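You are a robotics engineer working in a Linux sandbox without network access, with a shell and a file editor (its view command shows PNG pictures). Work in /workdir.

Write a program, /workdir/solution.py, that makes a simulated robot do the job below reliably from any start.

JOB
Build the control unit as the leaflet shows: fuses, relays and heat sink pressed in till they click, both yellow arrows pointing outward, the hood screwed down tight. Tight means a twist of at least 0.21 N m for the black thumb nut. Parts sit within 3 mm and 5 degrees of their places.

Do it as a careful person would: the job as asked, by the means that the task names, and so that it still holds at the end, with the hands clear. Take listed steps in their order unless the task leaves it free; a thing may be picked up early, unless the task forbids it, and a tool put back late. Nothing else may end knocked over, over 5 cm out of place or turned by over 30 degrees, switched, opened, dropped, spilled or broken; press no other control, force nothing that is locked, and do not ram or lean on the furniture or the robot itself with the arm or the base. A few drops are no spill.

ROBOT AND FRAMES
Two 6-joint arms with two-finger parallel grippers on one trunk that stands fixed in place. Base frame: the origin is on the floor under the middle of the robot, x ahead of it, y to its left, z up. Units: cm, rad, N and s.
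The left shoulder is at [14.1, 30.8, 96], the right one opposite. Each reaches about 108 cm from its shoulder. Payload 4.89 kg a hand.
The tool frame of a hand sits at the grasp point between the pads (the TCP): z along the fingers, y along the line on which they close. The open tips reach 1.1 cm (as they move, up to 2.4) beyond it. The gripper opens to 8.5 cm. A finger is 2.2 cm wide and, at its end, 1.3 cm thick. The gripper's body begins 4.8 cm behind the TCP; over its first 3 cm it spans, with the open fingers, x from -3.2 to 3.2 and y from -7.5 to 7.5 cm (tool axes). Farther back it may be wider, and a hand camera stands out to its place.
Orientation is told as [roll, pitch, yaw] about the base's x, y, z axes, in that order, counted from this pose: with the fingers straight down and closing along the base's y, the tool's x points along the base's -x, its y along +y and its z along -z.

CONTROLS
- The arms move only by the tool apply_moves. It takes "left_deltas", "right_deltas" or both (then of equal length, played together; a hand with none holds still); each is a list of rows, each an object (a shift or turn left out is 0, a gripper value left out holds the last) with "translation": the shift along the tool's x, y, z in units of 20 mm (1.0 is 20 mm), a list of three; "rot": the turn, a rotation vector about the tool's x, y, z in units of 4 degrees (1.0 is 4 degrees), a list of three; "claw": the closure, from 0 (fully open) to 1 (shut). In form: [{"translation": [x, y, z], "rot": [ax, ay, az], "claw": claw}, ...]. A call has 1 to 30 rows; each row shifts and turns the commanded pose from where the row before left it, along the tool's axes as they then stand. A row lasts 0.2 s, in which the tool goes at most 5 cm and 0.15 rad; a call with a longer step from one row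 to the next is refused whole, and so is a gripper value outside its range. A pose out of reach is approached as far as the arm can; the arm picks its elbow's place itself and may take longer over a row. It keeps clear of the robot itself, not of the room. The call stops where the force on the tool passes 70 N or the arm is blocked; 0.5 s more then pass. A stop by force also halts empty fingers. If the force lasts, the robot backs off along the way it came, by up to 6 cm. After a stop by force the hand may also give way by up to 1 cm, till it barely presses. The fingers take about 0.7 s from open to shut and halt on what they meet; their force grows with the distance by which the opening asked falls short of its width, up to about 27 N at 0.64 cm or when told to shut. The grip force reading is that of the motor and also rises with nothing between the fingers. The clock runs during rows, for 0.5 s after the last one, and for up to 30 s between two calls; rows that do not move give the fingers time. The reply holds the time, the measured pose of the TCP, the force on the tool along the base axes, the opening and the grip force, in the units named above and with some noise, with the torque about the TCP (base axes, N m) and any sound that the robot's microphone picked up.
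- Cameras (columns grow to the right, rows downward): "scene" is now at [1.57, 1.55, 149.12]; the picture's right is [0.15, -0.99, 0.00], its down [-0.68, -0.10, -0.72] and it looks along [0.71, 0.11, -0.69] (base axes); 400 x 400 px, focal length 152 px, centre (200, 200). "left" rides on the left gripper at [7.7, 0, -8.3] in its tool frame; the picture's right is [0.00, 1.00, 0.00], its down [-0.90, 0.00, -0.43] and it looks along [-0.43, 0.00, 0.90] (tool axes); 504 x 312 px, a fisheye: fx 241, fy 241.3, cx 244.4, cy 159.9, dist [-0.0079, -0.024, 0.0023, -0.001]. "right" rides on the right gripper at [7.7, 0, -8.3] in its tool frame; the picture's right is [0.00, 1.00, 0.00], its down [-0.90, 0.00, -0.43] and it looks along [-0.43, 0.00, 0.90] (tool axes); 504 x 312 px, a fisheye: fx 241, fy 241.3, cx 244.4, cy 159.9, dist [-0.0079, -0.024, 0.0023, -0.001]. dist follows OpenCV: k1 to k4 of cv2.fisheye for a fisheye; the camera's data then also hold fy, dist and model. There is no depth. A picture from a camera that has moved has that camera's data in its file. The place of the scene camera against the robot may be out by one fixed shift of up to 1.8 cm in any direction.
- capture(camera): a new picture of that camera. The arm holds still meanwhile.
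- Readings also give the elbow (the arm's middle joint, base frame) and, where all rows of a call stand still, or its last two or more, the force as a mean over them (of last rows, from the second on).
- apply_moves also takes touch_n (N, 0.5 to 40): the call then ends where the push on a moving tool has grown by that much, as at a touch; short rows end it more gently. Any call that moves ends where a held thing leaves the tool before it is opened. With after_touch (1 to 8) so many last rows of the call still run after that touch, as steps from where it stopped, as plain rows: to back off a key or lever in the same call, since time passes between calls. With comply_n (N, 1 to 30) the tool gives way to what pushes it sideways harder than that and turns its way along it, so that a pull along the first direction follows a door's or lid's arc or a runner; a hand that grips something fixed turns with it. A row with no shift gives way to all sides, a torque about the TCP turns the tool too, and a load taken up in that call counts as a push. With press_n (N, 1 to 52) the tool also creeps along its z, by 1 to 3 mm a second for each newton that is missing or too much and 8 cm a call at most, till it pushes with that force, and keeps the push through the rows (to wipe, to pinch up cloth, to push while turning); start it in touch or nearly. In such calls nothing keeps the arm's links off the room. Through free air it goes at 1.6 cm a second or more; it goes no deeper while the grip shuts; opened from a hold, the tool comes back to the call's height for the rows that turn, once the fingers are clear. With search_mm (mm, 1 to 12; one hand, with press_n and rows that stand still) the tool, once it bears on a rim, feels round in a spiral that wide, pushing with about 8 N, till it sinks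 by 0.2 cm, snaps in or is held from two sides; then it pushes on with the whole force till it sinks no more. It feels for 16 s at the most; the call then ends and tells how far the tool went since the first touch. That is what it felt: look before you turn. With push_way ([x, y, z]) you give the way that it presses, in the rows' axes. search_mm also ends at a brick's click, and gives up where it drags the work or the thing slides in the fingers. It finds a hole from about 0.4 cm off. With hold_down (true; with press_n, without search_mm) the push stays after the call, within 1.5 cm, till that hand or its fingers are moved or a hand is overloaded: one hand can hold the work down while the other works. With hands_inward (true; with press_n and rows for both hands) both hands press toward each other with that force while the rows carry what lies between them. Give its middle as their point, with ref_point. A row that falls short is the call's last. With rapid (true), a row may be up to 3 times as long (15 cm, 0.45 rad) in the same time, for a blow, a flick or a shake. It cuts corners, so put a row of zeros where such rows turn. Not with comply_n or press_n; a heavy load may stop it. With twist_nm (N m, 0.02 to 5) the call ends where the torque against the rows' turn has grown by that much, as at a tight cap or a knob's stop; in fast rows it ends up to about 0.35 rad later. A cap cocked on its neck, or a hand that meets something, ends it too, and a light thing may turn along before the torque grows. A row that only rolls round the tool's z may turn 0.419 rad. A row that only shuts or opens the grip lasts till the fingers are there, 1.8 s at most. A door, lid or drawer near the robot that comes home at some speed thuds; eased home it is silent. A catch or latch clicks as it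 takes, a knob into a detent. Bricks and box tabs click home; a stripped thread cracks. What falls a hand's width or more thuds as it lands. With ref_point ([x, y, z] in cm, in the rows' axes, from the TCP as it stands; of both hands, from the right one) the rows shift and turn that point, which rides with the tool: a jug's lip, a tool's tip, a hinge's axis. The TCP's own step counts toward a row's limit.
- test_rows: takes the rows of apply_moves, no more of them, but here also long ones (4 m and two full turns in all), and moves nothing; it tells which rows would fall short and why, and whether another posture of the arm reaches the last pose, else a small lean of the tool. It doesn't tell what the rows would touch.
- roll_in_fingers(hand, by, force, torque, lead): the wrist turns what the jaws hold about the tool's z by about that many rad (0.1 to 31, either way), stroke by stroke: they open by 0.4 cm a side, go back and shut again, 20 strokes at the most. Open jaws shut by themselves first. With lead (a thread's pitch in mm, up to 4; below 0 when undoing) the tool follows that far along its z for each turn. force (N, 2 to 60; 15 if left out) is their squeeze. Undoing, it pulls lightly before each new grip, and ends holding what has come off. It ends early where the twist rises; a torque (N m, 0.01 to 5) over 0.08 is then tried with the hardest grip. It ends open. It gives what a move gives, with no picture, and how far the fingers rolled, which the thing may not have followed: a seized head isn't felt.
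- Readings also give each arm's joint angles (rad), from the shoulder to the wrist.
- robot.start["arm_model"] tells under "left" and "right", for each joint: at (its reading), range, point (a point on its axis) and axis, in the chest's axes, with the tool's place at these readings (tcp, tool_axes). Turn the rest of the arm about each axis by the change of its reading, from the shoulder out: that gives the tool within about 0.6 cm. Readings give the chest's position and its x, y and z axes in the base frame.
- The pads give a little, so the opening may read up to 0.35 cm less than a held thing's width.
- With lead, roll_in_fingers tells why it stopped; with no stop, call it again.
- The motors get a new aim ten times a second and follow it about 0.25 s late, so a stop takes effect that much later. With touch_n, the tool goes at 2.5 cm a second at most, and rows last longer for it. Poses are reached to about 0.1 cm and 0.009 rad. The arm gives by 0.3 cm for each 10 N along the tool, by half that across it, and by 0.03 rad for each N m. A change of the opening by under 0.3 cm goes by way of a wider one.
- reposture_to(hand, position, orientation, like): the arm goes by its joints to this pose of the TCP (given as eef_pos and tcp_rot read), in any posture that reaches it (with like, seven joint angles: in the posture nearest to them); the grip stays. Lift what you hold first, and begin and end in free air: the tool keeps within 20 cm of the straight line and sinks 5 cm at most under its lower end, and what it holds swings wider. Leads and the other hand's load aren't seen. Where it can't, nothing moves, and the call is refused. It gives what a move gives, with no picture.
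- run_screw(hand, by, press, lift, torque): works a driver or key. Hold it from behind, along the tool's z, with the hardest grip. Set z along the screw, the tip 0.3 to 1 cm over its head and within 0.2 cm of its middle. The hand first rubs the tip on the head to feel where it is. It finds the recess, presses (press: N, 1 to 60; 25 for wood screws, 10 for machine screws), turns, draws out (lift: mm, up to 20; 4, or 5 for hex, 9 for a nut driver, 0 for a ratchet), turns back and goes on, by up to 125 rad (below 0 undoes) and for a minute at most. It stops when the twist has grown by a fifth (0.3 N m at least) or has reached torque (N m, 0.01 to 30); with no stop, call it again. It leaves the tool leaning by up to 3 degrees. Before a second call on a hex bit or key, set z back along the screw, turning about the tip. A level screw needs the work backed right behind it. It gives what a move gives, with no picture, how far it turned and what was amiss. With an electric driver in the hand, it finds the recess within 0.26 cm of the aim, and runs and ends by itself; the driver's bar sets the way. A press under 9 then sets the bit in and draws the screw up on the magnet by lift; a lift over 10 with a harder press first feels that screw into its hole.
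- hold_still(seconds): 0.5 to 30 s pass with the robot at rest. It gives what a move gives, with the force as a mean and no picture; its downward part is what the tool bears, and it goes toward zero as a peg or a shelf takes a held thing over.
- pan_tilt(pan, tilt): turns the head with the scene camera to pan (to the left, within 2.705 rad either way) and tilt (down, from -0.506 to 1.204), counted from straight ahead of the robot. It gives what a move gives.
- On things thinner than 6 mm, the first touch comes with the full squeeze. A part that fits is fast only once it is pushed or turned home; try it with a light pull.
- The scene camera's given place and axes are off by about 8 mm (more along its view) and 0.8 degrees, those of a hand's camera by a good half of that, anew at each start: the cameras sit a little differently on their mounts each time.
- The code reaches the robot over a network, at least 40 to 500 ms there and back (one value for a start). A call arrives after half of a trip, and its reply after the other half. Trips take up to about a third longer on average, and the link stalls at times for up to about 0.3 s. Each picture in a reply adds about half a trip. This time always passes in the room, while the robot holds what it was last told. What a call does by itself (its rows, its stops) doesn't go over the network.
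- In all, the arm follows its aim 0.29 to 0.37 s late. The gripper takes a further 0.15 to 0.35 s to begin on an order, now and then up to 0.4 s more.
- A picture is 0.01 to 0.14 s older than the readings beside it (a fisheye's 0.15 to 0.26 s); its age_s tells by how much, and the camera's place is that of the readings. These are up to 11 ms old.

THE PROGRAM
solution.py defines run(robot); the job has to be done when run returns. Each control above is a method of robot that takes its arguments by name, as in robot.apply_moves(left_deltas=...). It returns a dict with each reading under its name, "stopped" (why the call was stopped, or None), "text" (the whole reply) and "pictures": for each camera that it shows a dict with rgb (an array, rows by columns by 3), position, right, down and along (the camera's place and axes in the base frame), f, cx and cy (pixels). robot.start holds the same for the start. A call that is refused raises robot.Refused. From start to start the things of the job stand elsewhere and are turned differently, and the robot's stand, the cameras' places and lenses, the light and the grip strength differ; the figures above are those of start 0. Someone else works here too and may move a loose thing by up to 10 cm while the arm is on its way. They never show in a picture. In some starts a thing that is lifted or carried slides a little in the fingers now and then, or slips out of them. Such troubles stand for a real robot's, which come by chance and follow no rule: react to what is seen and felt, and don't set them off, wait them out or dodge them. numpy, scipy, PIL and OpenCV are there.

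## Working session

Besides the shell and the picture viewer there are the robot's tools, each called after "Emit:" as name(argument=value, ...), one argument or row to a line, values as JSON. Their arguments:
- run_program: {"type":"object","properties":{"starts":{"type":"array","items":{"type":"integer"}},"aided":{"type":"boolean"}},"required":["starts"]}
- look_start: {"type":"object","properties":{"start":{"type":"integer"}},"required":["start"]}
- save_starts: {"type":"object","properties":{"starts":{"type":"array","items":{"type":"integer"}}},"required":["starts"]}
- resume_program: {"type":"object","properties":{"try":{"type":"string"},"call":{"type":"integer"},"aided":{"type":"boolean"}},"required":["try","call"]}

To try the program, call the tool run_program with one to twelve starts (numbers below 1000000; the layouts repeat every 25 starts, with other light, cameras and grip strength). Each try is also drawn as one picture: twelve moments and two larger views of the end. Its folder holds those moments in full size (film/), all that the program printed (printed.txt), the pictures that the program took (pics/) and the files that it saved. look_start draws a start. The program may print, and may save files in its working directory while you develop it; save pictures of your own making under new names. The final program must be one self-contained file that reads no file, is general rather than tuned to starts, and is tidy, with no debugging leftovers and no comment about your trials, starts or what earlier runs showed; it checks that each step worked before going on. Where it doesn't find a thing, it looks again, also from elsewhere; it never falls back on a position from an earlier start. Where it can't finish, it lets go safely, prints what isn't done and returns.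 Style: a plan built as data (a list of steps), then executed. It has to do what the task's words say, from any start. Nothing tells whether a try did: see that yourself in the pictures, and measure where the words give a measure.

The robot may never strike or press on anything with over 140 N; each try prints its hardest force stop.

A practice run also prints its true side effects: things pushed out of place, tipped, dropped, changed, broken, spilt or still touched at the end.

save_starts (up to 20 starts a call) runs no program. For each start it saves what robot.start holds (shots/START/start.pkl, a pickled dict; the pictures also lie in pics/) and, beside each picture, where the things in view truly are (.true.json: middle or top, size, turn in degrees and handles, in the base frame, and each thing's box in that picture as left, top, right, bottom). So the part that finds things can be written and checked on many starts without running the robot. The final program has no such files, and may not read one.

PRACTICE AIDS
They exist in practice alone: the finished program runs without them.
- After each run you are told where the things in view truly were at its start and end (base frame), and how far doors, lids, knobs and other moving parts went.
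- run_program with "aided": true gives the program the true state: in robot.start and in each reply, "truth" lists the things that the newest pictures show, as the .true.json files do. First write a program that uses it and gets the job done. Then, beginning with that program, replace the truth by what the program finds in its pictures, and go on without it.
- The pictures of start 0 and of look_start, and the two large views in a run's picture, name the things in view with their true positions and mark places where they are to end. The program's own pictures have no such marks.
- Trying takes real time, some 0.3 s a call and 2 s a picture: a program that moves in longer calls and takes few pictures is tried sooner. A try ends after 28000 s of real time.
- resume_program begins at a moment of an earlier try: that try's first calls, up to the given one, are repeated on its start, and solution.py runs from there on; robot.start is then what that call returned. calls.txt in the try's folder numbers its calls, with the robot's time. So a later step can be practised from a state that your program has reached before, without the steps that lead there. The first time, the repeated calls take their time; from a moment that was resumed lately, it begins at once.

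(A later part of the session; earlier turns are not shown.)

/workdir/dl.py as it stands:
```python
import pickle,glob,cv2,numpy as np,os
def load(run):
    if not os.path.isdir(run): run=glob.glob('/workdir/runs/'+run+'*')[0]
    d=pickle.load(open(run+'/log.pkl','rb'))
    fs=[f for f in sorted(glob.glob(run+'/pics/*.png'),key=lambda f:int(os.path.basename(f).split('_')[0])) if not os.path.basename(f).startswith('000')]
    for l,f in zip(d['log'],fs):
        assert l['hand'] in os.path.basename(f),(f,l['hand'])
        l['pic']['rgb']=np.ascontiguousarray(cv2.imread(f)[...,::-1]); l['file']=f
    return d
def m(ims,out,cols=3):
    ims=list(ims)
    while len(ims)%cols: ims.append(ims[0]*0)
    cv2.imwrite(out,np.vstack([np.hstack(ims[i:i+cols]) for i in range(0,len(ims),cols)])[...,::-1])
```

Emit:
run_program(
  starts=[103,104,100,102,114,105,106,108,109,135,107,133],
  aided=true,
)

```text
start 103: the program ran to its end; ended at 1531 s after 558 calls; force stops 0; side effects: unit fuse on the floor; picture: runs/023_start103/film.png
truly, at the start (base frame, cm): control board middle [70.4, 64.7, 75.4], turned -119.0 degrees; white spacer middle [75.9, 8.2, 74.6], turned 168.0 degrees; white spacer middle [69.1, 43.0, 74.6], turned 54.0 degrees; white spacer middle [63.3, 46.5, 74.6], turned 45.0 degrees; cooling fan middle [64.8, -10.0, 76.5], turned -73.0 degrees; mains inlet middle [72.8, -4.7, 75.6], turned -112.0 degrees; clear hood middle [91.2, -6.8, 78.7], turned -96.0 degrees; cartridge fuse middle [81.4, 47.3, 75.3], turned -106.0 degrees; cartridge fuse middle [86.0, 46.0, 75.3], turned -106.0 degrees; plug-in relay middle [87.8, 33.5, 75.2], turned -169.0 degrees; heat sink middle [81.8, 56.4, 75.2], turned -179.0 degrees; black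 thumb nut middle [69.7, 0.4, 74.9], turned -175.0 degrees; black thumb nut middle [87.5, 9.1, 74.9], turned -162.0 degrees; steel chassis middle [74.7, 26.0, 77.9], turned -90.0 degrees
truly, at the end (base frame, cm): control board middle [74.7, 25.6, 77.3], turned -90.0 degrees; cooling fan middle [64.8, -10.0, 76.5], turned -73.0 degrees; mains inlet middle [72.8, -4.7, 75.6], turned -112.0 degrees; clear hood middle [91.2, -6.8, 78.7], turned -96.0 degrees; cartridge fuse middle [74.2, 22.0, 76.9], turned 90.0 degrees; plug-in relay middle [97.1, 58.7, 75.2], turned 47.0 degrees; plug-in relay middle [87.8, 33.5, 75.2], turned -169.0 degrees; heat sink middle [81.8, 56.4, 75.2], turned -179.0 degrees; black thumb nut middle [69.7, 0.4, 74.9], turned -175.0 degrees; black thumb nut middle [87.5, 9.1, 74.9], turned -162.0 degrees; steel chassis middle [74.6, 25.5, 77.9], turned -90.0 degrees; fuse rest middle [83.7, 46.7, 74.6], turned -106.0 degrees
{'stop': 7, 'drops': {'spacer': 1, 'fuse': 1}} |spa TROUBLE(spacer is not where it was) EXAM(0.59/0.0/0.00) TROUBLE(DROP spacer) fell [-22.8 -13.3   0.5] tilt 0 EXAM(0.56/0.0/0.00) t0.09 |spa TROUBLE(DROP spacer) fell [14.8  0.1  0.5] tilt 0 EXAM(0.46/0.0/0.00) t0.10 |spa TROUBLE(DROP spacer) fell [6.  4.2 3.9] tilt 0 t0.06 |spa SWEEP EXAM(0.46/0.0/0.00) TROUBLE(DROP spacer) fell [-10.    3.8   1.2] tilt 0 EXAM(0.48/0.0/0.02) t0.12 |boa t0.96 p0.05 |fus TROUBLE(DROP fuse) fell [-6.6  0.7  3.1] tilt 9 t0.32 snap p-0.07 |fus SWEEP EXAM(0.32/0.0/0.00) TROUBLE(DROP fuse) SWEEP SWEEP WALL-LIMIT
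real 1709 s, cpu 370 s, calls 552, pictures 204, clock 1530.6

start 104: the program ran to its end; ended at 1477 s after 611 calls; force stops 0; side effects: none; picture: runs/023_start104/film.png
truly, at the start (base frame, cm): control board middle [70.7, 56.1, 75.4], turned 57.0 degrees; white spacer middle [64.7, 39.4, 74.6], turned -47.0 degrees; white spacer middle [63.7, 6.2, 74.6], turned -142.0 degrees; cooling fan middle [86.8, 22.7, 76.5], turned 155.0 degrees; mains inlet middle [68.1, -8.1, 75.6], turned -46.0 degrees; clear hood middle [89.7, -6.7, 78.7], turned -51.0 degrees; cartridge fuse middle [86.5, 46.5, 75.3], turned -125.0 degrees; cartridge fuse middle [90.4, 43.8, 75.3], turned -125.0 degrees; plug-in relay middle [87.0, 54.1, 75.2], turned -103.0 degrees; plug-in relay middle [80.3, 67.5, 75.2], turned -172.0 degrees; heat sink middle [77.0, 73.1, 75.2], turned 12.0 degrees; black thumb nut middle [65.5, -2.2, 74.9], turned -26.0 degrees; black thumb nut middle [69.4, 6.2, 74.9], turned -78.0 degrees; steel chassis middle [74.7, 31.0, 77.9], turned -90.0 degrees
truly, at the end (base frame, cm): control board middle [74.8, 31.0, 77.3], turned -90.0 degrees; cooling fan middle [86.8, 22.7, 76.5], turned 155.0 degrees; mains inlet middle [68.1, -8.1, 75.6], turned -46.0 degrees; clear hood middle [89.7, -6.7, 78.7], turned -51.0 degrees; cartridge fuse middle [74.3, 27.5, 76.9], turned 90.0 degrees; cartridge fuse middle [72.4, 30.3, 77.1], turned 94.0 degrees; plug-in relay middle [87.0, 54.1, 75.2], turned -103.0 degrees; plug-in relay middle [80.3, 67.5, 75.2], turned -172.0 degrees; heat sink middle [77.0, 73.1, 75.2], turned 12.0 degrees; black thumb nut middle [65.5, -2.2, 74.9], turned -26.0 degrees; black thumb nut middle [69.4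, 6.2, 74.9], turned -78.0 degrees; steel chassis middle [74.7, 31.0, 77.9], turned -90.0 degrees; fuse rest middle [88.4, 45.2, 74.6], turned -125.0 degrees; blue power relay middle [69.0, -56.6, 76.7], turned 180.0 degrees
{'stop': 7, 'drops': {'spacer': 1, 'fuse': 1}} |spa TROUBLE(DROP spacer) fell [-7.  -7.8  0.6] tilt 90 EXAM(0.38/1.6/0.00) SLID-0.40 RIGHT-0.91 down EXAM(0.43/0.0/0.00) t0.08 |spa TROUBLE(spacer is not where it was) EXAM(0.52/0.0/0.00) TROUBLE(DROP spacer) fell [13.1 -4.7  0.6] tilt 90 EXAM(0.45/1.6/0.00) touch0.08 RIGHT-0.91 down EXAM(0.48/0.0/0.00) t0.07 |spa TROUBLE(DROP spacer) EXAM(0.44/1.6/0.00) TROUBLE(fingers did not close on spacer) EXAM(0.48/1.6/0.00) TROUBLE(fingers did not close on spacer) EXAM(0.37/1.6/0.00) TROUBLE(fingers did not close on spacer) EXAM(0.37/1.6/0.00) RIGHT0.79 down fell [-4.6 13.7  0.6] tilt 0 EXAM(0.48/0.0/0.00) t0.08 |spa down TROUBLE(DROP spacer) fell [-0.2  8.8  0.6] tilt 0 EXAM(0.49/0.0/0.00) t2.05 p0.06 |boa t0.05 |fus TROUBLE(DROP fuse) fell [-6.9  8.7  0.5] tilt 132 EXAM(0.31/0.0/0.00) t0.42 p0.30 snap p-0.04 |fus TROUBLE(DROP fuse) fell [ 0.8 -2.3  3.1] tilt 21 EXAM(0.22/0.0/0.00) SWEEP WALL-LIMIT
real 1700 s, cpu 325 s, calls 605, pictures 205, clock 1477.4

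start 100: the program ran to its end; ended at 1230 s after 513 calls; force stops 0; side effects: unit spacer on the floor; picture: runs/023_start100/film.png
truly, at the start (base frame, cm): control board middle [69.8, 59.3, 75.4], turned -97.0 degrees; white spacer middle [95.2, 61.9, 74.6], turned 132.0 degrees; white spacer middle [63.1, 30.8, 74.6], turned -152.0 degrees; white spacer middle [69.1, 4.0, 74.6], turned -19.0 degrees; cooling fan middle [94.8, 14.2, 76.5], turned -135.0 degrees; mains inlet middle [72.5, -6.0, 75.6], turned 159.0 degrees; clear hood middle [92.1, -0.2, 78.7], turned 3.0 degrees; cartridge fuse middle [88.3, 38.5, 75.3], turned -62.0 degrees; cartridge fuse middle [92.6, 40.7, 75.3], turned -62.0 degrees; plug-in relay middle [68.5, 46.6, 75.2], turned -58.0 degrees; plug-in relay middle [86.5, 60.1, 75.2], turned -119.0 degrees; heat sink middle [80.0, 57.9, 75.2], turned 130.0 degrees; black thumb nut middle [70.6, 12.3, 74.9], turned 65.0 degrees; black thumb nut middle [72.5, -13.0, 74.9], turned -89.0 degrees; steel chassis middle [74.7, 31.0, 77.9], turned -90.0 degrees
truly, at the end (base frame, cm): control board middle [69.8, 59.3, 75.4], turned -97.0 degrees; white spacer middle [70.7, 24.9, 75.3], turned 142.0 degrees; white spacer middle [70.7, 37.0, 75.3], turned 70.0 degrees; cooling fan middle [94.8, 14.2, 76.5], turned -135.0 degrees; mains inlet middle [72.5, -6.0, 75.6], turned 159.0 degrees; clear hood middle [92.1, -0.2, 78.7], turned 3.0 degrees; cartridge fuse middle [88.3, 38.5, 75.3], turned -62.0 degrees; cartridge fuse middle [92.6, 40.7, 75.3], turned -62.0 degrees; plug-in relay middle [68.5, 46.6, 75.2], turned -58.0 degrees; plug-in relay middle [86.5, 60.1, 75.2], turned -119.0 degrees; heat sink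 middle [80.0, 57.9, 75.2], turned 130.0 degrees; black thumb nut middle [70.6, 12.3, 74.9], turned 65.0 degrees; black thumb nut middle [72.5, -13.0, 74.9], turned -89.0 degrees; blue power relay middle [69.0, -56.6, 76.7], turned 180.0 degrees
Stopped: no spacer is in sight.
Not fitted: spacer, board, fuse, fuse, sink, relay, relay, inlet, fan, hood, nut, nut.
{'stop': 7, 'drops': {'spacer': 1, 'fuse': 1}} |spa TROUBLE(DROP spacer) EXAM() EXAM() fell [-6.1 -4.1  3.9] tilt 0 t0.07 |spa down TROUBLE(DROP spacer) fell [0.3 1.2 1.3] tilt 0 EXAM(0.30/0.0/0.00) t-0.04 |spa EXAM() EXAM() TROUBLE(DROP spacer) fell [-3.3  3.5  1.3] tilt 0 EXAM(0.45/0.0/0.00) t-0.02 |spa EXAM(0.17/1.6/0.00) EXAM() SWEEP EXAM() EXAM() EXAM() EXAM() SWEEP EXAM() EXAM(0.20/0.0/0.03) EXAM() EXAM() TROUBLE(no spacer is in sight)
real 1548 s, cpu 314 s, calls 510, pictures 214, clock 1230.0

start 102: the program ran to its end; ended at 657 s after 219 calls; force stops 0; side effects: none; picture: runs/023_start102/film.png
truly, at the start (base frame, cm): control board middle [48.5, -20.5, 75.4], turned 169.0 degrees; white spacer middle [54.6, -8.8, 74.6], turned 32.0 degrees; white spacer middle [92.7, -59.3, 74.6], turned -5.0 degrees; white spacer middle [89.9, -44.0, 74.6], turned 98.0 degrees; cooling fan middle [91.5, -29.9, 76.5], turned 60.0 degrees; mains inlet middle [87.0, -53.1, 75.6], turned 172.0 degrees; clear hood middle [105.5, -43.2, 78.7], turned -39.0 degrees; cartridge fuse middle [69.5, -16.9, 75.3], turned -38.0 degrees; cartridge fuse middle [72.4, -13.1, 75.3], turned -38.0 degrees; plug-in relay middle [73.4, -4.1, 75.2], turned 100.0 degrees; plug-in relay middle [93.9, -21.3, 75.2], turned 122.0 degrees; heat sink middle [63.5, -22.5, 75.2], turned 76.0 degrees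; black thumb nut middle [91.0, -67.4, 74.9], turned 118.0 degrees; black thumb nut middle [98.8, -75.9, 74.9], turned 130.0 degrees; fuse rest middle [70.9, -15.1, 74.6], turned -38.0 degrees; steel chassis middle [73.3, -38.4, 77.9], turned -45.0 degrees
truly, at the end (base frame, cm): control board middle [48.5, -20.5, 75.4], turned 169.0 degrees; white spacer middle [54.6, -8.8, 74.6], turned 32.0 degrees; white spacer middle [85.1, -38.2, 74.6], turned -145.0 degrees; white spacer middle [86.2, -18.6, 74.6], turned -112.0 degrees; cooling fan middle [91.5, -29.9, 76.5], turned 60.0 degrees; mains inlet middle [87.0, -53.1, 75.6], turned 172.0 degrees; clear hood middle [105.5, -43.2, 78.7], turned -39.0 degrees; cartridge fuse middle [69.5, -16.9, 75.3], turned -38.0 degrees; cartridge fuse middle [72.4, -13.1, 75.3], turned -38.0 degrees; plug-in relay middle [73.4, -4.1, 75.2], turned 100.0 degrees; plug-in relay middle [93.9, -21.3, 75.2], turned 122.0 degrees; heat sink middle [63.5, -22.5, 75.2], turned 76.0 degrees; black thumb nut middle [91.0, -67.4, 74.9], turned 118.0 degrees
Stopped: the fingers met something above the spacer.
Not fitted: spacer, spacer, spacer, spacer, board, fuse, fuse, sink, relay, relay, inlet, fan, hood, nut, nut.
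{'stop': 7, 'drops': {'spacer': 1, 'fuse': 1}} |spa TROUBLE(DROP spacer) fell [8.2 8.5 0.5] tilt 90 EXAM(0.41/1.6/0.00) touch0.40 TROUBLE(fingers met something above spac) EXAM(0.42/1.6/0.00) touch0.39 TROUBLE(fingers met something above spac) EXAM(0.43/1.6/0.00) touch0.44 TROUBLE(fingers met something above spac) EXAM(0.38/1.6/0.00) touch0.47 TROUBLE(fingers met something above spac) EXAM(0.43/1.6/0.00) touch0.41 TROUBLE(fingers met something above spac) EXAM(0.49/1.6/0.00) touch0.45 TROUBLE(fingers met something above spac) EXAM(0.37/1.6/0.00) touch0.38 TROUBLE(fingers met something above spac)
real 950 s, cpu 177 s, calls 218, pictures 76, clock 657.2

start 114: the program ran to its end; ended at 1349 s after 447 calls; force stops 0; side effects: none; picture: runs/023_start114/film.png
truly, at the start (base frame, cm): control board middle [69.5, 5.0, 75.4], turned 10.0 degrees; white spacer middle [71.3, -49.8, 74.6], turned -60.0 degrees; white spacer middle [55.4, -23.0, 74.6], turned 26.0 degrees; white spacer middle [72.7, -13.2, 74.6], turned 155.0 degrees; cooling fan middle [76.2, -56.1, 76.5], turned -133.0 degrees; mains inlet middle [91.0, -67.6, 75.6], turned 124.0 degrees; clear hood middle [105.7, -46.4, 78.7], turned -52.0 degrees; cartridge fuse middle [62.1, -13.0, 75.3], turned -45.0 degrees; cartridge fuse middle [65.5, -9.5, 75.3], turned -45.0 degrees; plug-in relay middle [82.2, -15.9, 75.2], turned 142.0 degrees; plug-in relay middle [84.7, -30.5, 75.2], turned 5.0 degrees; heat sink middle [77.3, -24.1, 75.2], turned 73.0 degrees; black thumb nut middle [108.9, -67.1, 74.9], turned 49.0 degrees; black thumb nut middle [104.3, -63.6, 74.9], turned -124.0 degrees; fuse rest middle [63.7, -11.3, 74.6], turned -45.0 degrees; steel chassis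 middle [73.3, -38.4, 77.9], turned -45.0 degrees
truly, at the end (base frame, cm): control board middle [69.5, 5.0, 75.4], turned 10.0 degrees; white spacer middle [66.7, -36.5, 75.3], turned 38.0 degrees; white spacer middle [75.0, -45.2, 75.3], turned 5.0 degrees; white spacer middle [79.1, -42.0, 75.3], turned -144.0 degrees; white spacer middle [81.7, -34.3, 74.6], turned 60.0 degrees; cooling fan middle [76.2, -56.1, 76.5], turned -133.0 degrees; mains inlet middle [91.0, -67.6, 75.6], turned 124.0 degrees; clear hood middle [105.7, -46.4, 78.7], turned -52.0 degrees; cartridge fuse middle [62.1, -13.0, 75.3], turned -45.0 degrees; cartridge fuse middle [65.5, -9.5, 75.3], turned -45.0 degrees; plug-in relay middle [82.2, -15.9, 75.2], turned 142.0 degrees; plug-in relay middle [84.8, -30.4, 75.2], turned 5.0 degrees; heat sink middle [77.3, -24.1, 75.2], turned 73.0 degrees; black thumb nut middle [108.9, -67.1, 74.9], turned 49.0 degrees; black thumb nut middle [104.3, -63.6, 74.9], turned -124.0 degrees
Stopped: the fingers met something above the spacer.
Not fitted: spacer, spacer, board, fuse, fuse, sink, relay, relay, inlet, fan, hood, nut, nut.
{'stop': 7, 'drops': {'spacer': 1, 'fuse': 1}} |spa TROUBLE(DROP spacer) fell [-0.8 -7.2  0.5] tilt 90 EXAM(0.38/1.6/0.00) down EXAM(0.36/1.6/0.00) touch1.08 TROUBLE(fingers met something above spac) EXAM(0.39/1.6/0.00) touch1.26 TROUBLE(fingers met something above spac) EXAM(0.38/1.6/0.00) touch0.56 TROUBLE(fingers met something above spac) EXAM(0.43/1.6/0.00) RIGHT-0.91 down EXAM(0.48/0.0/0.00) t2.01 p0.05 |spa TROUBLE(DROP spacer) EXAM(0.25/1.6/0.00) t0.07 fell [6.5 1.3 1.2] tilt 90 |spa TROUBLE(DROP spacer) fell [6.5 1.3 1.2] tilt 90 EXAM(0.45/1.6/0.00) touch2.01 TROUBLE(fingers met something above spac) EXAM(0.38/1.6/0.00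) touch0.42 TROUBLE(fingers met something above spac) EXAM(0.47/1.6/0.00) touch0.44 TROUBLE(fingers met something above spac) EXAM(0.46/1.6/0.00) touch0.42 TROUBLE(fingers met something above spac) EXAM(0.49/1.6/0.00) touch0.41 TROUBLE(fingers met something above spac) EXAM(0.51/1.6/0.00) touch0.43 TROUBLE(fingers met something above spac) EXAM(0.50/1.6/0.00) touch0.42 TROUBLE(fingers met something above spac)
real 1449 s, cpu 278 s, calls 444, pictures 144, clock 1349.0

start 105: the program ran to its end; ended at 564 s after 189 calls; force stops 0; side effects: none; picture: runs/023_start105/film.png
truly, at the start (base frame, cm): control board middle [73.3, 54.6, 75.4], turned -167.0 degrees; white spacer middle [70.2, 3.0, 74.6], turned 164.0 degrees; white spacer middle [83.6, 47.4, 74.6], turned -149.0 degrees; cooling fan middle [70.5, -22.1, 76.5], turned -46.0 degrees; mains inlet middle [90.2, -15.6, 75.6], turned 91.0 degrees; clear hood middle [93.9, 3.2, 78.7], turned 86.0 degrees; cartridge fuse middle [87.8, 41.4, 75.3], turned -92.0 degrees; cartridge fuse middle [92.6, 41.2, 75.3], turned -92.0 degrees; plug-in relay middle [81.2, 40.5, 75.2], turned -88.0 degrees; plug-in relay middle [66.8, 43.3, 75.2], turned -99.0 degrees; heat sink middle [91.4, 55.0, 75.2], turned -2.0 degrees; black thumb nut middle [67.2, -12.8, 74.9], turned 35.0 degrees; black thumb nut middle [74.4, -0.1, 74.9], turned -78.0 degrees
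truly, at the end (base frame, cm): control board middle [73.3, 54.6, 75.4], turned -167.0 degrees; white spacer middle [84.8, 20.2, 74.6], turned 87.0 degrees; white spacer middle [70.2, 3.0, 74.6], turned 164.0 degrees; cooling fan middle [74.7, 30.8, 77.2], turned -90.0 degrees; mains inlet middle [74.7, 11.4, 76.3], turned -90.0 degrees; clear hood middle [75.2, 20.9, 81.0], turned 90.0 degrees; cartridge fuse middle [92.6, 41.2, 75.3], turned -92.0 degrees; plug-in relay middle [81.2, 40.5, 75.2], turned -88.0 degrees; plug-in relay middle [66.8, 43.3, 75.2], turned -99.0 degrees; heat sink middle [91.4, 55.0, 75.2], turned -2.0 degrees; black thumb nut middle [67.2, -12.8, 74.9], turned 35.0 degrees; black thumb nut middle [74.4, -0.1, 74.9], turned -78.0 degrees; steel chassis middle [74.7, 21.0, 77.9], turned -90.0 degrees; fuse rest middle [90.1, 41.3, 74.6], turned -92.0 degrees; blue power relay middle [69.0, -66.6, 76.7], turned 180.0 degrees; leaflet middle [116.4, 13.2, 87.3], turned -91.0 degrees
{'only': ['inlet', 'fan', 'hood', 'nut'], 'drops': {'hood': 1, 'nut': 1}} |inl down t0.10 |fan TROUBLE(fan has slipped out) fell [-9.7 -0.   3.2] tilt 0 EXAM(0.52/0.0/0.00) t1.10 p1.04 p0.00 |hoo TROUBLE(DROP hood) CRASH ^^^^^^^^^^^^
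  File "solution.py", line 1569, in searches
    return [lambda: self.examine(kind, [Thing(kind, flat(*lost))], [])] * on_unit + standing
           ~~~~~~~~~~~~~~~~~~~~~~~~~~~~~~~~~~~~~~~~~~~~~~~~~~~~~~~~~~~~~^~~~~~~~~
TypeError: can't multiply sequence by non-int of type 'numpy.bool'

real 979 s, cpu 193 s, calls 188, pictures 64, clock 564.0

start 106: the program ran to its end; ended at 384 s after 151 calls; force stops 0; side effects: none; picture: runs/023_start106/film.png
truly, at the start (base frame, cm): control board middle [70.1, 45.0, 75.4], turned 93.0 degrees; white spacer middle [90.7, 49.4, 74.6], turned 24.0 degrees; white spacer middle [63.0, 24.9, 74.6], turned 130.0 degrees; white spacer middle [63.2, 12.1, 74.6], turned 164.0 degrees; cooling fan middle [86.0, 12.5, 76.5], turned -124.0 degrees; mains inlet middle [71.5, -23.3, 75.6], turned 47.0 degrees; clear hood middle [88.1, -19.8, 78.7], turned 107.0 degrees; cartridge fuse middle [83.0, 40.2, 75.3], turned -108.0 degrees; cartridge fuse middle [87.6, 38.7, 75.3], turned -108.0 degrees; plug-in relay middle [79.4, 52.3, 75.2], turned 2.0 degrees; plug-in relay middle [85.5, 20.4, 75.2], turned -142.0 degrees; heat sink middle [73.4, 58.8, 75.2], turned -34.0 degrees; black thumb nut middle [97.0, 12.3, 74.9], turned -90.0 degrees; black thumb nut middle [75.1, -5.6, 74.9], turned -147.0 degrees; steel chassis middle [74.7, 21.0, 77.9], turned -90.0 degrees; fuse rest middle [85.2, 39.5, 74.6], turned -108.0 degrees
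truly, at the end (base frame, cm): control board middle [70.1, 45.0, 75.4], turned 93.0 degrees; white spacer middle [63.0, 24.9, 74.6], turned 130.0 degrees; white spacer middle [63.2, 12.1, 74.6], turned 164.0 degrees; cooling fan middle [74.7, 30.8, 77.2], turned -90.0 degrees; mains inlet middle [74.8, 11.4, 76.4], turned -90.0 degrees; clear hood middle [78.4, 11.9, 81.1], turned 93.0 degrees; plug-in relay middle [79.4, 52.3, 75.2], turned 2.0 degrees; heat sink middle [73.4, 58.8, 75.2], turned -34.0 degrees; black thumb nut middle [75.1, -5.6, 74.9], turned -147.0 degrees; steel chassis middle [74.7, 21.0, 77.9], turned -90.0 degrees; fuse rest middle [85.2, 39.5, 74.6], turned -108.0 degrees; leaflet middle [114.1, 13.6, 87.3], turned -94.0 degrees; blue power relay middle [69.0, -66.6, 76.7], turned 180.0 degrees
{'only': ['inlet', 'fan', 'hood', 'nut'], 'drops': {'nut': 1, 'hood': 1}} |inl down t0.11 |fan t0.06 |hoo TROUBLE(DROP hood) CRASH ^^^^^^^^^^^^
  File "solution.py", line 1569, in searches
    return [lambda: self.examine(kind, [Thing(kind, flat(*lost))], [])] * on_unit + standing
           ~~~~~~~~~~~~~~~~~~~~~~~~~~~~~~~~~~~~~~~~~~~~~~~~~~~~~~~~~~~~~^~~~~~~~~
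TypeError: can't multiply sequence by non-int of type 'numpy.bool'

real 603 s, cpu 87 s, calls 150, pictures 52, clock 383.4

start 108: the program ran to its end; ended at 387 s after 161 calls; force stops 0; side effects: none; picture: runs/023_start108/film.png
truly, at the start (base frame, cm): control board middle [75.8, 52.1, 75.4], turned 86.0 degrees; white spacer middle [75.4, 3.0, 74.6], turned -128.0 degrees; white spacer middle [64.4, 21.8, 74.6], turned -102.0 degrees; cooling fan middle [75.4, -13.2, 76.5], turned 22.0 degrees; mains inlet middle [65.3, -10.3, 75.6], turned 141.0 degrees; clear hood middle [94.3, -6.8, 78.7], turned 93.0 degrees; cartridge fuse middle [86.9, 48.0, 75.3], turned -97.0 degrees; cartridge fuse middle [91.6, 47.4, 75.3], turned -97.0 degrees; plug-in relay middle [79.5, 73.7, 75.2], turned 118.0 degrees; plug-in relay middle [95.6, 71.7, 75.2], turned -171.0 degrees; heat sink middle [70.8, 63.7, 75.2], turned 130.0 degrees; black thumb nut middle [93.0, 25.8, 74.9], turned -139.0 degrees; black thumb nut middle [73.0, 9.5, 74.9], turned -57.0 degrees
truly, at the end (base frame, cm): control board middle [88.4, 13.8, 75.4], turned -153.0 degrees; white spacer middle [70.7, 25.0, 75.3], turned 38.0 degrees; white spacer middle [78.7, 37.0, 75.3], turned -113.0 degrees; white spacer middle [70.7, 37.0, 75.3], turned -28.0 degrees; cooling fan middle [75.4, -13.2, 76.5], turned 22.0 degrees; mains inlet middle [65.3, -10.3, 75.6], turned 141.0 degrees; clear hood middle [94.3, -6.8, 78.7], turned 93.0 degrees; cartridge fuse middle [86.9, 48.0, 75.3], turned -97.0 degrees; cartridge fuse middle [91.6, 47.4, 75.3], turned -97.0 degrees; plug-in relay middle [95.6, 71.7, 75.2], turned -171.0 degrees; black thumb nut middle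 [93.0, 25.8, 74.9], turned -139.0 degrees; black thumb nut middle [73.0, 9.5, 74.9], turned -57.0 degrees; steel chassis middle [74.7, 31.0, 77.9], turned -90.0 degrees; fuse rest middle [89.2, 47.7, 74.6], turned -97.0 degrees; leaflet middle [111.4, 44.0, 87.3], turned -81.0 degrees; blue power relay middle [69.0, -56.6, 76.7], turned 180.0 degrees
{'stop': 8, 'drops': {'fuse': 1, 'board': 1}} |spa t0.06 |spa t0.05 |spa t0.62 p0.07 |spa t2.04 p1.74 p0.10 |boa TROUBLE(DROP board) down CRASH ^^^^^^^^^^^^
  File "solution.py", line 1569, in searches
    return [lambda: self.examine(kind, [Thing(kind, flat(*lost))], [])] * on_unit + standing
           ~~~~~~~~~~~~~~~~~~~~~~~~~~~~~~~~~~~~~~~~~~~~~~~~~~~~~~~~~~~~~^~~~~~~~~
TypeError: can't multiply sequence by non-int of type 'numpy.bool'

real 626 s, cpu 95 s, calls 160, pictures 53, clock 386.5

start 109: the program ran to its end; ended at 1395 s after 520 calls; force stops 0; side effects: none; picture: runs/023_start109/film.png
truly, at the start (base frame, cm): control board middle [59.5, -14.8, 75.4], turned 130.0 degrees; white spacer middle [72.2, -16.9, 74.6], turned -103.0 degrees; white spacer middle [72.9, -38.8, 74.6], turned 43.0 degrees; white spacer middle [84.7, -52.2, 74.6], turned 21.0 degrees; cooling fan middle [100.7, -51.7, 76.5], turned 132.0 degrees; mains inlet middle [92.1, -42.3, 75.6], turned 152.0 degrees; clear hood middle [110.4, -35.6, 78.7], turned -38.0 degrees; cartridge fuse middle [87.1, -11.9, 75.3], turned -41.0 degrees; cartridge fuse middle [90.2, -8.3, 75.3], turned -41.0 degrees; plug-in relay middle [73.7, -3.3, 75.2], turned 90.0 degrees; plug-in relay middle [50.4, 1.0, 75.2], turned -145.0 degrees; heat sink middle [70.7, -7.7, 75.2], turned -22.0 degrees; black thumb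 nut middle [81.9, -46.6, 74.9], turned -117.0 degrees; black thumb nut middle [107.7, -59.2, 74.9], turned 68.0 degrees; steel chassis middle [80.4, -31.3, 77.9], turned -45.0 degrees
truly, at the end (base frame, cm): control board middle [80.5, -31.3, 77.3], turned -45.0 degrees; white spacer middle [87.5, -32.7, 75.3], turned 171.0 degrees; white spacer middle [79.0, -24.3, 75.3], turned -118.0 degrees; white spacer middle [73.4, -29.9, 75.3], turned 45.0 degrees; mains inlet middle [92.1, -42.3, 75.6], turned 152.0 degrees; clear hood middle [110.4, -35.6, 78.7], turned -38.0 degrees; cartridge fuse middle [82.7, -34.3, 76.9], turned 135.0 degrees; cartridge fuse middle [80.9, -36.0, 76.9], turned -45.0 degrees; plug-in relay middle [78.4, -26.4, 77.3], turned -45.0 degrees; plug-in relay middle [75.6, -29.3, 77.3], turned 135.0 degrees; heat sink middle [84.9, -31.6, 77.3], turned -45.0 degrees; black thumb nut middle [81.9, -46.6, 74.9], turned -117.0 degrees; steel chassis middle [80.4, -31.3, 77.9], turned -45.0 degrees; fuse rest middle [88.7, -10.1, 74.6], turned -40.0 degrees; leaflet middle [110.5, -2.6, 87.3], turned -44.0 degrees
{'stop': 10, 'drops': {'fuse': 1, 'relay': 1}} |spa t0.08 |spa t0.07 |spa down t2.08 p2.03 p0.08 |spa t0.09 |boa t0.90 p0.07 |fus TROUBLE(DROP fuse) fell [4.8 3.2 2.9] tilt 164 EXAM(0.36/0.0/0.24) down EXAM(0.29/0.0/0.00) t0.47 p0.32 snap p-0.04 |fus TROUBLE(DROP fuse) fell [2.1 3.  2.9] tilt 65 EXAM(0.39/0.0/0.25) down EXAM(0.30/0.0/0.00) t0.37 p0.25 snap p-0.11 |sin snap t0.06 |rel TROUBLE(DROP relay) down EXAM(0.57/0.0/0.00) snap t0.10 |rel TROUBLE(DROP relay) SWEEP EXAM(0.61/0.0/0.00) TROUBLE(relay has slipped out) TROUBLE(relay has slipped out) fell [-32.   -3.4   1.1] tilt 0 EXAM(0.56/3.1/0.00) RIGHT-1.05 down EXAM(0.58/1.6/0.00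) RIGHT-0.91 down EXAM(0.57/0.0/0.00) fell [-4.9 -1.8  4.5] tilt 1 snap t0.08 |inl
real 1605 s, cpu 307 s, calls 516, pictures 159, clock 1394.9

start 135: the program ran to its end; ended at 1217 s after 432 calls; force stops 0; side effects: none; picture: runs/023_start135/film.png
truly, at the start (base frame, cm): control board middle [56.0, -22.3, 75.4], turned 66.0 degrees; white spacer middle [78.1, -20.1, 74.6], turned -141.0 degrees; white spacer middle [67.4, -49.0, 74.6], turned -135.0 degrees; white spacer middle [80.0, -10.9, 74.6], turned 115.0 degrees; cooling fan middle [89.1, -64.7, 76.5], turned -16.0 degrees; mains inlet middle [94.7, -36.4, 75.6], turned 15.0 degrees; clear hood middle [103.8, -52.6, 78.7], turned 45.0 degrees; cartridge fuse middle [65.6, -12.6, 75.3], turned -46.0 degrees; cartridge fuse middle [69.1, -9.2, 75.3], turned -46.0 degrees; plug-in relay middle [86.9, -21.7, 75.2], turned -82.0 degrees; plug-in relay middle [60.4, -2.4, 75.2], turned 133.0 degrees; heat sink middle [70.2, 2.8, 75.2], turned 76.0 degrees; black thumb nut middle [83.0, -56.4, 74.9], turned 19.0 degrees; steel chassis middle [73.3, -38.4, 77.9], turned -45.0 degrees; fuse rest middle [67.3, -10.9, 74.6], turned -46.0 degrees
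truly, at the end (base frame, cm): control board middle [73.2, -38.4, 77.3], turned -44.0 degrees; white spacer middle [74.6, -45.4, 75.3], turned -157.0 degrees; white spacer middle [66.1, -37.0, 75.3], turned -133.0 degrees; white spacer middle [71.8, -31.3, 75.3], turned 101.0 degrees; cooling fan middle [66.3, -31.5, 77.2], turned -45.0 degrees; mains inlet middle [80.0, -45.2, 76.3], turned -45.0 degrees; clear hood middle [73.2, -38.5, 79.4], turned -45.0 degrees; cartridge fuse middle [75.4, -41.3, 77.0], turned -44.0 degrees; plug-in relay middle [71.1, -33.6, 77.3], turned -45.0 degrees; plug-in relay middle [68.3, -36.4, 77.3], turned 136.0 degrees; heat sink middle [77.7, -38.7, 77.3], turned -44.0 degrees; black thumb nut middle [63.8, -35.3, 81.4], turned -137.0 degrees
The control unit is built.
|spa t0.06 |spa t2.12 p0.63 p0.07 |spa down t2.23 p2.05 p0.29 |spa t0.06 |boa t0.07 |fus t0.41 p0.28 snap p-0.05 |fus t0.40 p0.19 snap p-0.11 |sin snap t0.09 |rel snap t0.09 |rel snap t0.10 |inl t0.06 |fan t0.07 |hoo t0.08 |nut t1.41 p1.40 p0.69 r38.0 |nut t1.43 p1.43 p1.42 probe t1.42 p1.28 p0.72 r38.2
real 1443 s, cpu 119 s, calls 432, pictures 131, clock 1216.9

start 107: the program ran to its end; ended at 1378 s after 486 calls; force stops 0; side effects: none; picture: runs/023_start107/film.png
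truly, at the start (base frame, cm): control board middle [73.9, 45.8, 75.4], turned 48.0 degrees; white spacer middle [60.5, 37.8, 74.6], turned 14.0 degrees; white spacer middle [61.7, 17.5, 74.6], turned -36.0 degrees; cooling fan middle [66.5, -9.9, 76.5], turned 135.0 degrees; mains inlet middle [91.7, 22.8, 75.6], turned -56.0 degrees; clear hood middle [90.2, -12.3, 78.7], turned 170.0 degrees; cartridge fuse middle [88.7, 33.3, 75.3], turned -109.0 degrees; cartridge fuse middle [93.3, 31.7, 75.3], turned -109.0 degrees; plug-in relay middle [102.2, 50.2, 75.2], turned 142.0 degrees; plug-in relay middle [81.1, 62.4, 75.2], turned -89.0 degrees; heat sink middle [91.3, 52.4, 75.2], turned 112.0 degrees; black thumb nut middle [67.0, -26.8, 74.9], turned -152.0 degrees; black thumb nut middle [66.3, 0.8, 74.9], turned -127.0 degrees; steel chassis middle [74.7, 21.0, 77.9], turned -90.0 degrees
truly, at the end (base frame, cm): control board middle [74.7, 21.0, 77.3], turned -90.0 degrees; cooling fan middle [74.6, 30.8, 77.2], turned -90.0 degrees; mains inlet middle [74.6, 11.4, 76.3], turned -90.0 degrees; clear hood middle [74.6, 21.1, 79.4], turned 90.0 degrees; cartridge fuse middle [74.2, 17.3, 77.0], turned 90.0 degrees; cartridge fuse middle [71.7, 17.3, 77.0], turned 90.0 degrees; plug-in relay middle [76.7, 25.9, 77.3], turned 90.0 degrees; plug-in relay middle [72.7, 25.9, 77.3], turned 91.0 degrees; heat sink middle [77.6, 17.6, 77.3], turned 90.0 degrees; black thumb nut middle [79.0, 12.2, 81.4], turned -148.0 degrees; black thumb nut middle [70.2, 29.8, 81.4], turned -130.0 degrees; blue power relay middle [69.0, -66.6, 76.7], turned 180.0 degrees
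The control unit is built.
|spa t0.07 |spa down t2.03 p0.06 |spa t0.04 |spa down t2.19 p2.07 p1.54 probe t1.76 p0.05 |boa t0.14 |fus t0.39 p0.24 snap p-0.06 |fus t0.32 snap p-0.05 |sin snap t0.10 |rel down snap t0.11 |rel t0.54 snap p0.05 |inl t0.89 p0.07 |fan t0.05 |hoo t0.14 |nut t0.71 r38.1 |nut down TROUBLE(nut has slipped out) fell [24.5 -0.4  0.9] tilt 0 EXAM(0.72/0.0/0.00) t1.23 p0.68 r38.0
real 1560 s, cpu 154 s, calls 486, pictures 140, clock 1378.4

start 133: the program ran to its end; ended at 1377 s after 492 calls; force stops 0; side effects: none; picture: runs/023_start133/film.png
truly, at the start (base frame, cm): control board middle [75.8, 52.1, 75.4], turned 86.0 degrees; white spacer middle [64.4, 21.8, 74.6], turned -102.0 degrees; cooling fan middle [75.4, -13.2, 76.5], turned 22.0 degrees; mains inlet middle [65.3, -10.3, 75.6], turned 141.0 degrees; clear hood middle [94.3, -6.8, 78.7], turned 93.0 degrees; cartridge fuse middle [86.9, 48.0, 75.3], turned -97.0 degrees; cartridge fuse middle [91.6, 47.4, 75.3], turned -97.0 degrees; plug-in relay middle [79.5, 73.7, 75.2], turned 118.0 degrees; plug-in relay middle [95.6, 71.7, 75.2], turned -171.0 degrees; heat sink middle [70.8, 63.7, 75.2], turned 130.0 degrees; black thumb nut middle [93.0, 25.8, 74.9], turned -139.0 degrees; black thumb nut middle [73.0, 9.5, 74.9], turned -57.0 degrees
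truly, at the end (base frame, cm): control board middle [74.6, 30.9, 77.3], turned -90.0 degrees; cooling fan middle [74.5, 40.8, 77.2], turned -89.0 degrees; mains inlet middle [74.7, 21.4, 76.3], turned -89.0 degrees; clear hood middle [74.5, 30.9, 79.4], turned -89.0 degrees; cartridge fuse middle [74.2, 27.4, 77.0], turned 90.0 degrees; cartridge fuse middle [71.7, 27.2, 77.0], turned 90.0 degrees; plug-in relay middle [76.6, 35.8, 77.3], turned 90.0 degrees; plug-in relay middle [72.6, 35.8, 77.3], turned -90.0 degrees; heat sink middle [77.6, 27.5, 77.3], turned 91.0 degrees; black thumb nut middle [70.1, 39.7, 81.4], turned 179.0 degrees; black thumb nut middle [79.1, 22.2, 81.4], turned -70.0 degrees; blue power relay middle [69.0, -56.6, 76.7], turned 180.0 degrees
The control unit is built.
|spa TROUBLE(spacer has slipped out) fell [ 0.6 -7.1  0.6] tilt 0 EXAM(0.55/0.0/0.00) down t2.04 p0.53 p0.04 |spa t0.35 p0.07 |spa t0.07 |spa t2.13 p2.06 p0.03 |boa t0.08 |fus t0.41 p0.29 p0.05 p0.03 endways t0.11 p0.05 p0.03 snap p-0.21 |fus t0.47 p0.26 snap p-0.09 |sin snap t0.08 |rel t0.70 p0.67 p0.63 probe t0.57 snap p0.07 |rel down snap t0.08 |inl SLID0.45 SLID0.50 t0.09 |fan t1.13 p0.05 |hoo t0.16 |nut t1.28 p0.68 r38.2 |nut t1.38 p1.28 p0.90 r38.6
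real 1662 s, cpu 169 s, calls 492, pictures 145, clock 1376.6
```

```bash
cd /workdir; sed -n '/step 0/,$p' runs/023_start102/dev.txt | cut -c1-230 | sed -n 1,26p; echo; grep -n "grasp\|TROUBLE\|gripped\|identify" runs/023_start114/dev.txt | cut -c1-200 | head -40
```

```text
======== step 0 spacer cpu 40
[56 146s hover spacer] grasp right 1.180 0.000 1.200 -0.447
[59 152s close spacer] close look 0.571 [-0.029 -0.009  0.     0.     0.     0.   ] truth-est [ 0.09  0.08 -0.11] yaw -0.0 tilt 0
[61 157s close spacer] gripped 1.200 [-0.4  0.5  0. ] [-0.1    0.102  0.061  0.004 -0.001  0.   ]
[63 159s held spacer] hold 1.200 0.262 0.000 0.000 truth-est [-0.11  0.06  0.09] yaw -0.0 tilt 0
[67 170s seat spacer] TROUBLE DROP spacer
[68 171s seat spacer] slipped [ 88.288 -43.753  80.651]
[73 181s around spacer] fell {'name': 'white spacer', 'centre': [85.1, -38.2, 74.6], 'size': [1.2, 1.2, 1.2], 'yaw': -145.0, 'tilt': 90, 'foot_top_z': [73.8, 75.3]} [ 88.288 -43.753  80.651] [8.183 8.531 0.488]
[77 192s around spacer] strays ['0.40 [ 85.1 -38.2  74.1]', '0.17 [ 82.2 -43.9  74.7]']
[83 220s examine spacer] identify (np.float64(0.41365653555282933), array([ 85.071, -38.238,  74.112]), Lie(spin=0, tip=1.5707963267948966), np.float64(0.0)) TRUE [85.1, -38.2, 74.6] yaw -145.0 tilt 90
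[83 220s examine spacer] grasp right 1.179 0.785 1.200 0.855
[86 228s close spacer] close look 0.490 [-0.061  0.133  0.     0.     0.     0.01 ] truth-est [ 0.09 -0.1  -0.31] yaw 0.0 tilt 90
[88 232s close spacer] TROUBLE the fingers met something above the spacer
[98 256s around spacer] strays ['0.38 [ 85.1 -38.3  74.1]']
[104 290s examine spacer] identify (np.float64(0.418551437525172), array([ 85.073, -38.254,  74.112]), Lie(spin=0, tip=1.5707963267948966), np.float64(1.4901161193847656e-08)) TRUE [85.1, -38.2, 74.6] yaw -145.0 tilt 90
[104 290s examine spacer] grasp right 1.179 0.785 1.200 0.838
[107 298s close spacer] close look 0.515 [-0.132  0.216  0.     0.     0.    -0.03 ] truth-est [ 0.16 -0.16 -0.31] yaw 0.0 tilt 90
[109 301s close spacer] TROUBLE the fingers met something above the spacer
[119 325s around spacer] strays ['0.35 [ 85.1 -38.3  74.1]', '0.16 [ 82.1 -43.4  74.6]']
[125 357s examine spacer] identify (np.float64(0.4268777325544557), array([ 85.089, -38.255,  74.112]), Lie(spin=0, tip=1.5707963267948966), np.float64(1.4901161193847656e-08)) TRUE [85.1, -38.2, 74.6] yaw -145.0 tilt 90
[125 357s examine spacer] grasp right 1.179 0.785 1.200 0.858
[128 365s close spacer] close look 0.508 [-0.084  0.123  0.     0.     0.    -0.001] truth-est [ 0.09 -0.07 -0.31] yaw 0.0 tilt 90
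[130 369s close spacer] TROUBLE the fingers met something above the spacer
[140 392s around spacer] strays ['0.42 [ 85.1 -38.3  74.1]']
[146 426s examine spacer] identify (np.float64(0.3788805124933368), array([ 85.091, -38.242,  74.112]), Lie(spin=0, tip=1.5707963267948966), np.float64(0.0)) TRUE [85.1, -38.2, 74.6] yaw -145.0 tilt 90
[146 426s examine spacer] grasp right 1.179 0.785 1.200 0.854

7:[54 143s hover spacer] grasp right 1.180 0.000 1.200 1.508
9:[60 158s close spacer] gripped 1.190 [ 0.2 -0.1 -0.4] [-0.037 -0.049 -0.043 -0.002 -0.002 -0.001]
11:[66 170s seat spacer] TROUBLE DROP spacer
15:[82 217s examine spacer] identify (np.float64(0.38327263888627666), array([ 67.571, -42.891,  74.143]), Lie(spin=0, tip=1.5707963267948966), np.float64(0.0)) TRUE [67.6, -42.9, 74.6] yaw 46.0 tilt 
16:[82 217s examine spacer] grasp right 1.100 0.200 1.200 -0.984
18:[88 239s close spacer] gripped 1.190 [0.3 0.8 0.1] [ 0.038  0.024 -0.035 -0.002  0.004  0.003]
23:[107 294s examine spacer] identify (np.float64(0.35720786839371954), array([ 68.146, -46.856,  74.143]), Lie(spin=0, tip=1.5707963267948966), np.float64(0.0)) TRUE [68.2, -46.8, 74.6] yaw 45.0 tilt
24:[107 294s examine spacer] grasp right 1.179 0.911 1.200 -2.675
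26:[113 312s close spacer] TROUBLE the fingers met something above the spacer
28:[129 365s examine spacer] identify (np.float64(0.39232765367382394), array([ 68.133, -46.848,  74.143]), Lie(spin=0, tip=1.5707963267948966), np.float64(0.0)) TRUE [68.2, -46.8, 74.6] yaw 45.0 tilt
29:[129 365s examine spacer] grasp right 1.179 0.911 1.200 -2.671
31:[135 383s close spacer] TROUBLE the fingers met something above the spacer
33:[151 437s examine spacer] identify (np.float64(0.38010324151064556), array([ 68.117, -46.877,  74.143]), Lie(spin=0, tip=1.5707963267948966), np.float64(0.0)) TRUE [68.2, -46.8, 74.6] yaw 45.0 tilt
34:[151 437s examine spacer] grasp right 1.179 0.911 1.200 -2.714
36:[157 455s close spacer] TROUBLE the fingers met something above the spacer
38:[173 509s examine spacer] identify (np.float64(0.43483601767722385), array([ 68.133, -46.871,  74.143]), Lie(spin=0, tip=1.5707963267948966), np.float64(0.0)) TRUE [68.2, -46.8, 74.6] yaw 45.0 tilt
39:[173 509s examine spacer] grasp right 1.179 0.911 1.200 -2.650
41:[180 530s close spacer] gripped 1.130 [ 0.4 -0.6  0.5] [ 0.042  0.049  0.052  0.001 -0.001  0.   ]
46:[199 597s examine spacer] identify (np.float64(0.483596020019974), array([ 65.472, -44.534,  74.143]), Lie(spin=0, tip=0), np.float64(0.0)) TRUE [65.5, -44.5, 74.6] yaw 39.0 tilt 180
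47:[199 597s examine spacer] grasp right 1.180 0.000 1.200 -0.008
49:[204 610s close spacer] gripped 1.170 [ 0.2 -0.6  0.1] [ 0.003 -0.039  0.029 -0.004 -0.002 -0.002]
63:[219 638s hover spacer] grasp right 1.180 0.000 1.200 0.106
65:[225 650s close spacer] gripped 1.160 [0.4 0.7 0. ] [ 0.01   0.008 -0.018 -0.003 -0.004  0.001]
67:[231 664s seat spacer] TROUBLE DROP spacer
70:[247 712s examine spacer] identify (np.float64(0.24698758147281652), array([ 78.694, -42.037,  74.773]), Lie(spin=0, tip=1.5707963267948966), np.float64(0.0)) 
73:[249 733s hover spacer] grasp right 1.180 0.000 1.200 0.110
75:[254 744s close spacer] gripped 1.140 [ 0.  -0.4 -0.4] [-0.011 -0.008  0.023  0.004 -0.001  0.002]
91:[275 809s hover spacer] grasp right 1.180 0.000 1.200 -0.040
93:[280 821s close spacer] gripped 1.210 [0.5 0.2 0.6] [ 0.092 -0.034 -0.006 -0.002  0.002 -0.   ]
95:[286 837s seat spacer] TROUBLE DROP spacer
99:[302 890s examine spacer] identify (np.float64(0.44976558939331074), array([ 81.593, -34.313,  74.143]), Lie(spin=0, tip=1.5707963267948966), np.float64(0.0)) TRUE [81.7, -34.3, 74.6] yaw 60.0 tilt
100:[302 890s examine spacer] grasp right 1.179 0.911 1.200 -2.786
102:[308 908s close spacer] TROUBLE the fingers met something above the spacer
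104:[324 961s examine spacer] identify (np.float64(0.38120111131276396), array([ 81.622, -34.287,  74.143]), Lie(spin=0, tip=1.5707963267948966), np.float64(0.0)) 
105:[324 961s examine spacer] grasp right 1.179 0.911 1.200 -2.802
107:[330 978s close spacer] TROUBLE the fingers met something above the spacer
109:[346 1031s examine spacer] identify (np.float64(0.4662210672829499), array([ 81.611, -34.29 ,  74.143]), Lie(spin=0, tip=1.5707963267948966), np.float64(0.0)) TRUE [81.7, -34.3, 74.6] yaw 60.0 til
110:[346 1031s examine spacer] grasp right 1.179 0.911 1.200 -2.782
112:[352 1049s close spacer] TROUBLE the fingers met something above the spacer
114:[368 1103s examine spacer] identify (np.float64(0.4626207863549227), array([ 81.605, -34.289,  74.143]), Lie(spin=0, tip=1.5707963267948966), np.float64(0.0)) TRUE [81.7, -34.3, 74.6] yaw 60.0 til
```

```bash
cd /workdir; sed -n '/step 2/,/step 3/p' runs/023_start104/dev.txt | cut -c1-220 | grep -v "host\|align"| head -40; cat show.py | head -30
```

```text
======== step 2 spacer cpu 162
[240 618s hover spacer] grasp left 1.180 0.000 1.200 0.011
[243 624s close spacer] close look 0.434 [-0.029 -0.002  0.     0.     0.     0.   ] truth-est [ 0.02 -0.07  0.01] yaw 0.0 tilt 0
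[246 629s close spacer] gripped 1.090 [ 0.6 -0.5 -0.9] [-0.018  0.096  0.059 -0.001 -0.001  0.002]
[248 631s held spacer] hold 1.090 0.269 -0.050 0.000 truth-est [-0.01 -0.09  0.04] yaw -0.0 tilt 0
[252 643s seat spacer] TROUBLE DROP spacer
[253 644s seat spacer] slipped [81.609 25.713 83.539]
[262 665s around spacer] strays ['0.30 [93.6 38.4 74. ]']
[268 684s examine spacer] identify (np.float64(0.4393210238340079), array([93.519, 38.477, 73.987]), Lie(spin=0, tip=1.5707963267948966), np.float64(0.0)) TRUE [93.6, 38.4, 74.6] yaw 129.0 tilt 90
[268 684s examine spacer] grasp left 1.179 0.785 1.200 -0.512
[271 692s close spacer] close look 0.275 [-0.168 -0.072  0.     0.     0.     0.029] truth-est [ 0.25 -0.01 -0.19] yaw 0.0 tilt 90
[274 698s close spacer] gripped 0.000 [ 2.9 -1.9 12.4] [-0.244  0.108 -0.843  0.001  0.018  0.004]
[274 698s close spacer] TROUBLE the fingers did not close on the spacer
[284 720s around spacer] strays ['0.40 [93.3 38.8 74. ]']
[290 741s examine spacer] identify (np.float64(0.48202023451085796), array([93.234, 38.838, 73.987]), Lie(spin=0, tip=1.5707963267948966), np.float64(0.0)) TRUE [93.3, 38.7, 74.6] yaw 130.0 tilt 90
[290 741s examine spacer] grasp left 1.179 0.785 1.200 -0.468
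[293 750s close spacer] close look 0.288 [-0.193 -0.155  0.     0.     0.    -0.002] truth-est [ 0.26  0.02 -0.19] yaw 0.0 tilt 90
[296 755s close spacer] gripped 0.020 [-0.5  0.8  0.3] [-0.109 -0.011 -1.016 -0.     0.01  -0.005]
[296 755s close spacer] TROUBLE the fingers did not close on the spacer
[306 778s around spacer] strays ['0.36 [93.3 38.8 74. ]']
[312 798s examine spacer] identify (np.float64(0.369266489415341), array([93.26 , 38.831, 73.987]), Lie(spin=0, tip=1.5707963267948966), np.float64(0.0)) TRUE [93.3, 38.7, 74.6] yaw 130.0 tilt 90
[312 798s examine spacer] grasp left 1.179 0.785 1.200 -0.411
[315 806s close spacer] close look 0.295 [-0.271 -0.188  0.     0.     0.     0.11 ] truth-est [ 0.31  0.06 -0.19] yaw -0.0 tilt 90
[318 812s close spacer] gripped 0.000 [ 1.1 -0.7  5.6] [-0.177 -0.156 -0.902  0.002  0.017 -0.006]
[318 812s close spacer] TROUBLE the fingers did not close on the spacer
[328 835s around spacer] strays ['0.40 [93.2 38.9 74. ]']
[334 856s examine spacer] identify (np.float64(0.37368139907190906), array([93.225, 38.89 , 73.987]), Lie(spin=0, tip=1.5707963267948966), np.float64(0.0)) TRUE [93.2, 38.8, 74.6] yaw 130.0 tilt 90
[334 856s examine spacer] grasp left 1.179 0.785 1.200 -0.508
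[337 864s close spacer] close look 0.280 [-0.126 -0.157  0.     0.     0.     0.045] truth-est [ 0.1   0.07 -0.19] yaw 0.0 tilt 90
[340 870s close spacer] gripped 1.090 [-0.5 -0.5 -0.9] [-0.104 -0.031 -0.274  0.001 -0.003  0.002]
[342 871s held spacer] hold 1.090 0.369 0.000 0.000 truth-est [ 0.02 -0.03  0.31] yaw 0.0 tilt 90
[342 871s held spacer] spot [88.448 35.886 73.987] -1.942
[344 879s held spacer] down [ 0.079  0.045 -0.992  0.     0.002 -0.005]
[349 888s around spacer] fell {'name': 'white spacer', 'centre': [88.4, 35.7, 74.6], 'size': [1.2, 1.2, 1.2], 'yaw': -179.0, 'tilt': 0, 'foot_top_z': [74.0, 75.2]} [81.609 25.713 83.539] [-4.629 13.695  0.613]
[353 898s around spacer] strays ['0.45 [88.4 35.8 74. ]']
[359 917s examine spacer] identify (np.float64(0.47633248351816526), array([88.372, 35.8  , 73.987]), Lie(spin=0, tip=0), np.float64(0.0)) TRUE [88.4, 35.7, 74.6] yaw -179.0 tilt 0
[359 917s examine spacer] grasp left 1.180 0.000 1.200 0.088
[362 925s close spacer] close look 0.442 [0.012 0.015 0.    0.    0.    0.   ] truth-est [ 0.02 -0.11  0.01] yaw -0.0 tilt 0
[364 928s close spacer] gripped 1.200 [0.2 0.  0.2] [ 0.047 -0.002 -0.028  0.001  0.001 -0.001]
[366 930s held spacer] hold 1.200 0.265 0.050 0.000 truth-est [-0.01 -0.02 -0.01] yaw -0.0 tilt 0
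"""python show.py RUN n1 n2 ... : zoomed pictures by call number"""
import sys
from dl import *
d=load(sys.argv[1]); o=dict(a.split('=') for a in sys.argv[2:] if '=' in a); ns=[int(a) for a in sys.argv[2:] if '=' not in a]
h=int(o.get('h',110)); S=int(o.get('s',480)); cy=int(o.get('cy',175)); cx=int(o.get('cx',246))
ims=[]
for n in ns:
    l=min(d['log'],key=lambda l:abs(l['n']-n)); f=S/(2*h)
    im=cv2.warpAffine(l['pic']['rgb'],np.array([[f,0,S/2-f*cx],[0,f,S/2-f*cy]]),(S,S),flags=cv2.INTER_CUBIC)
    cv2.putText(im,'%d %s'%(l['n'],l['tag']),(4,16),0,0.55,(255,0,0),2); ims.append(im)
m(ims,o.get('out','/tmp/a.png'),int(o.get('cols',4)))
```

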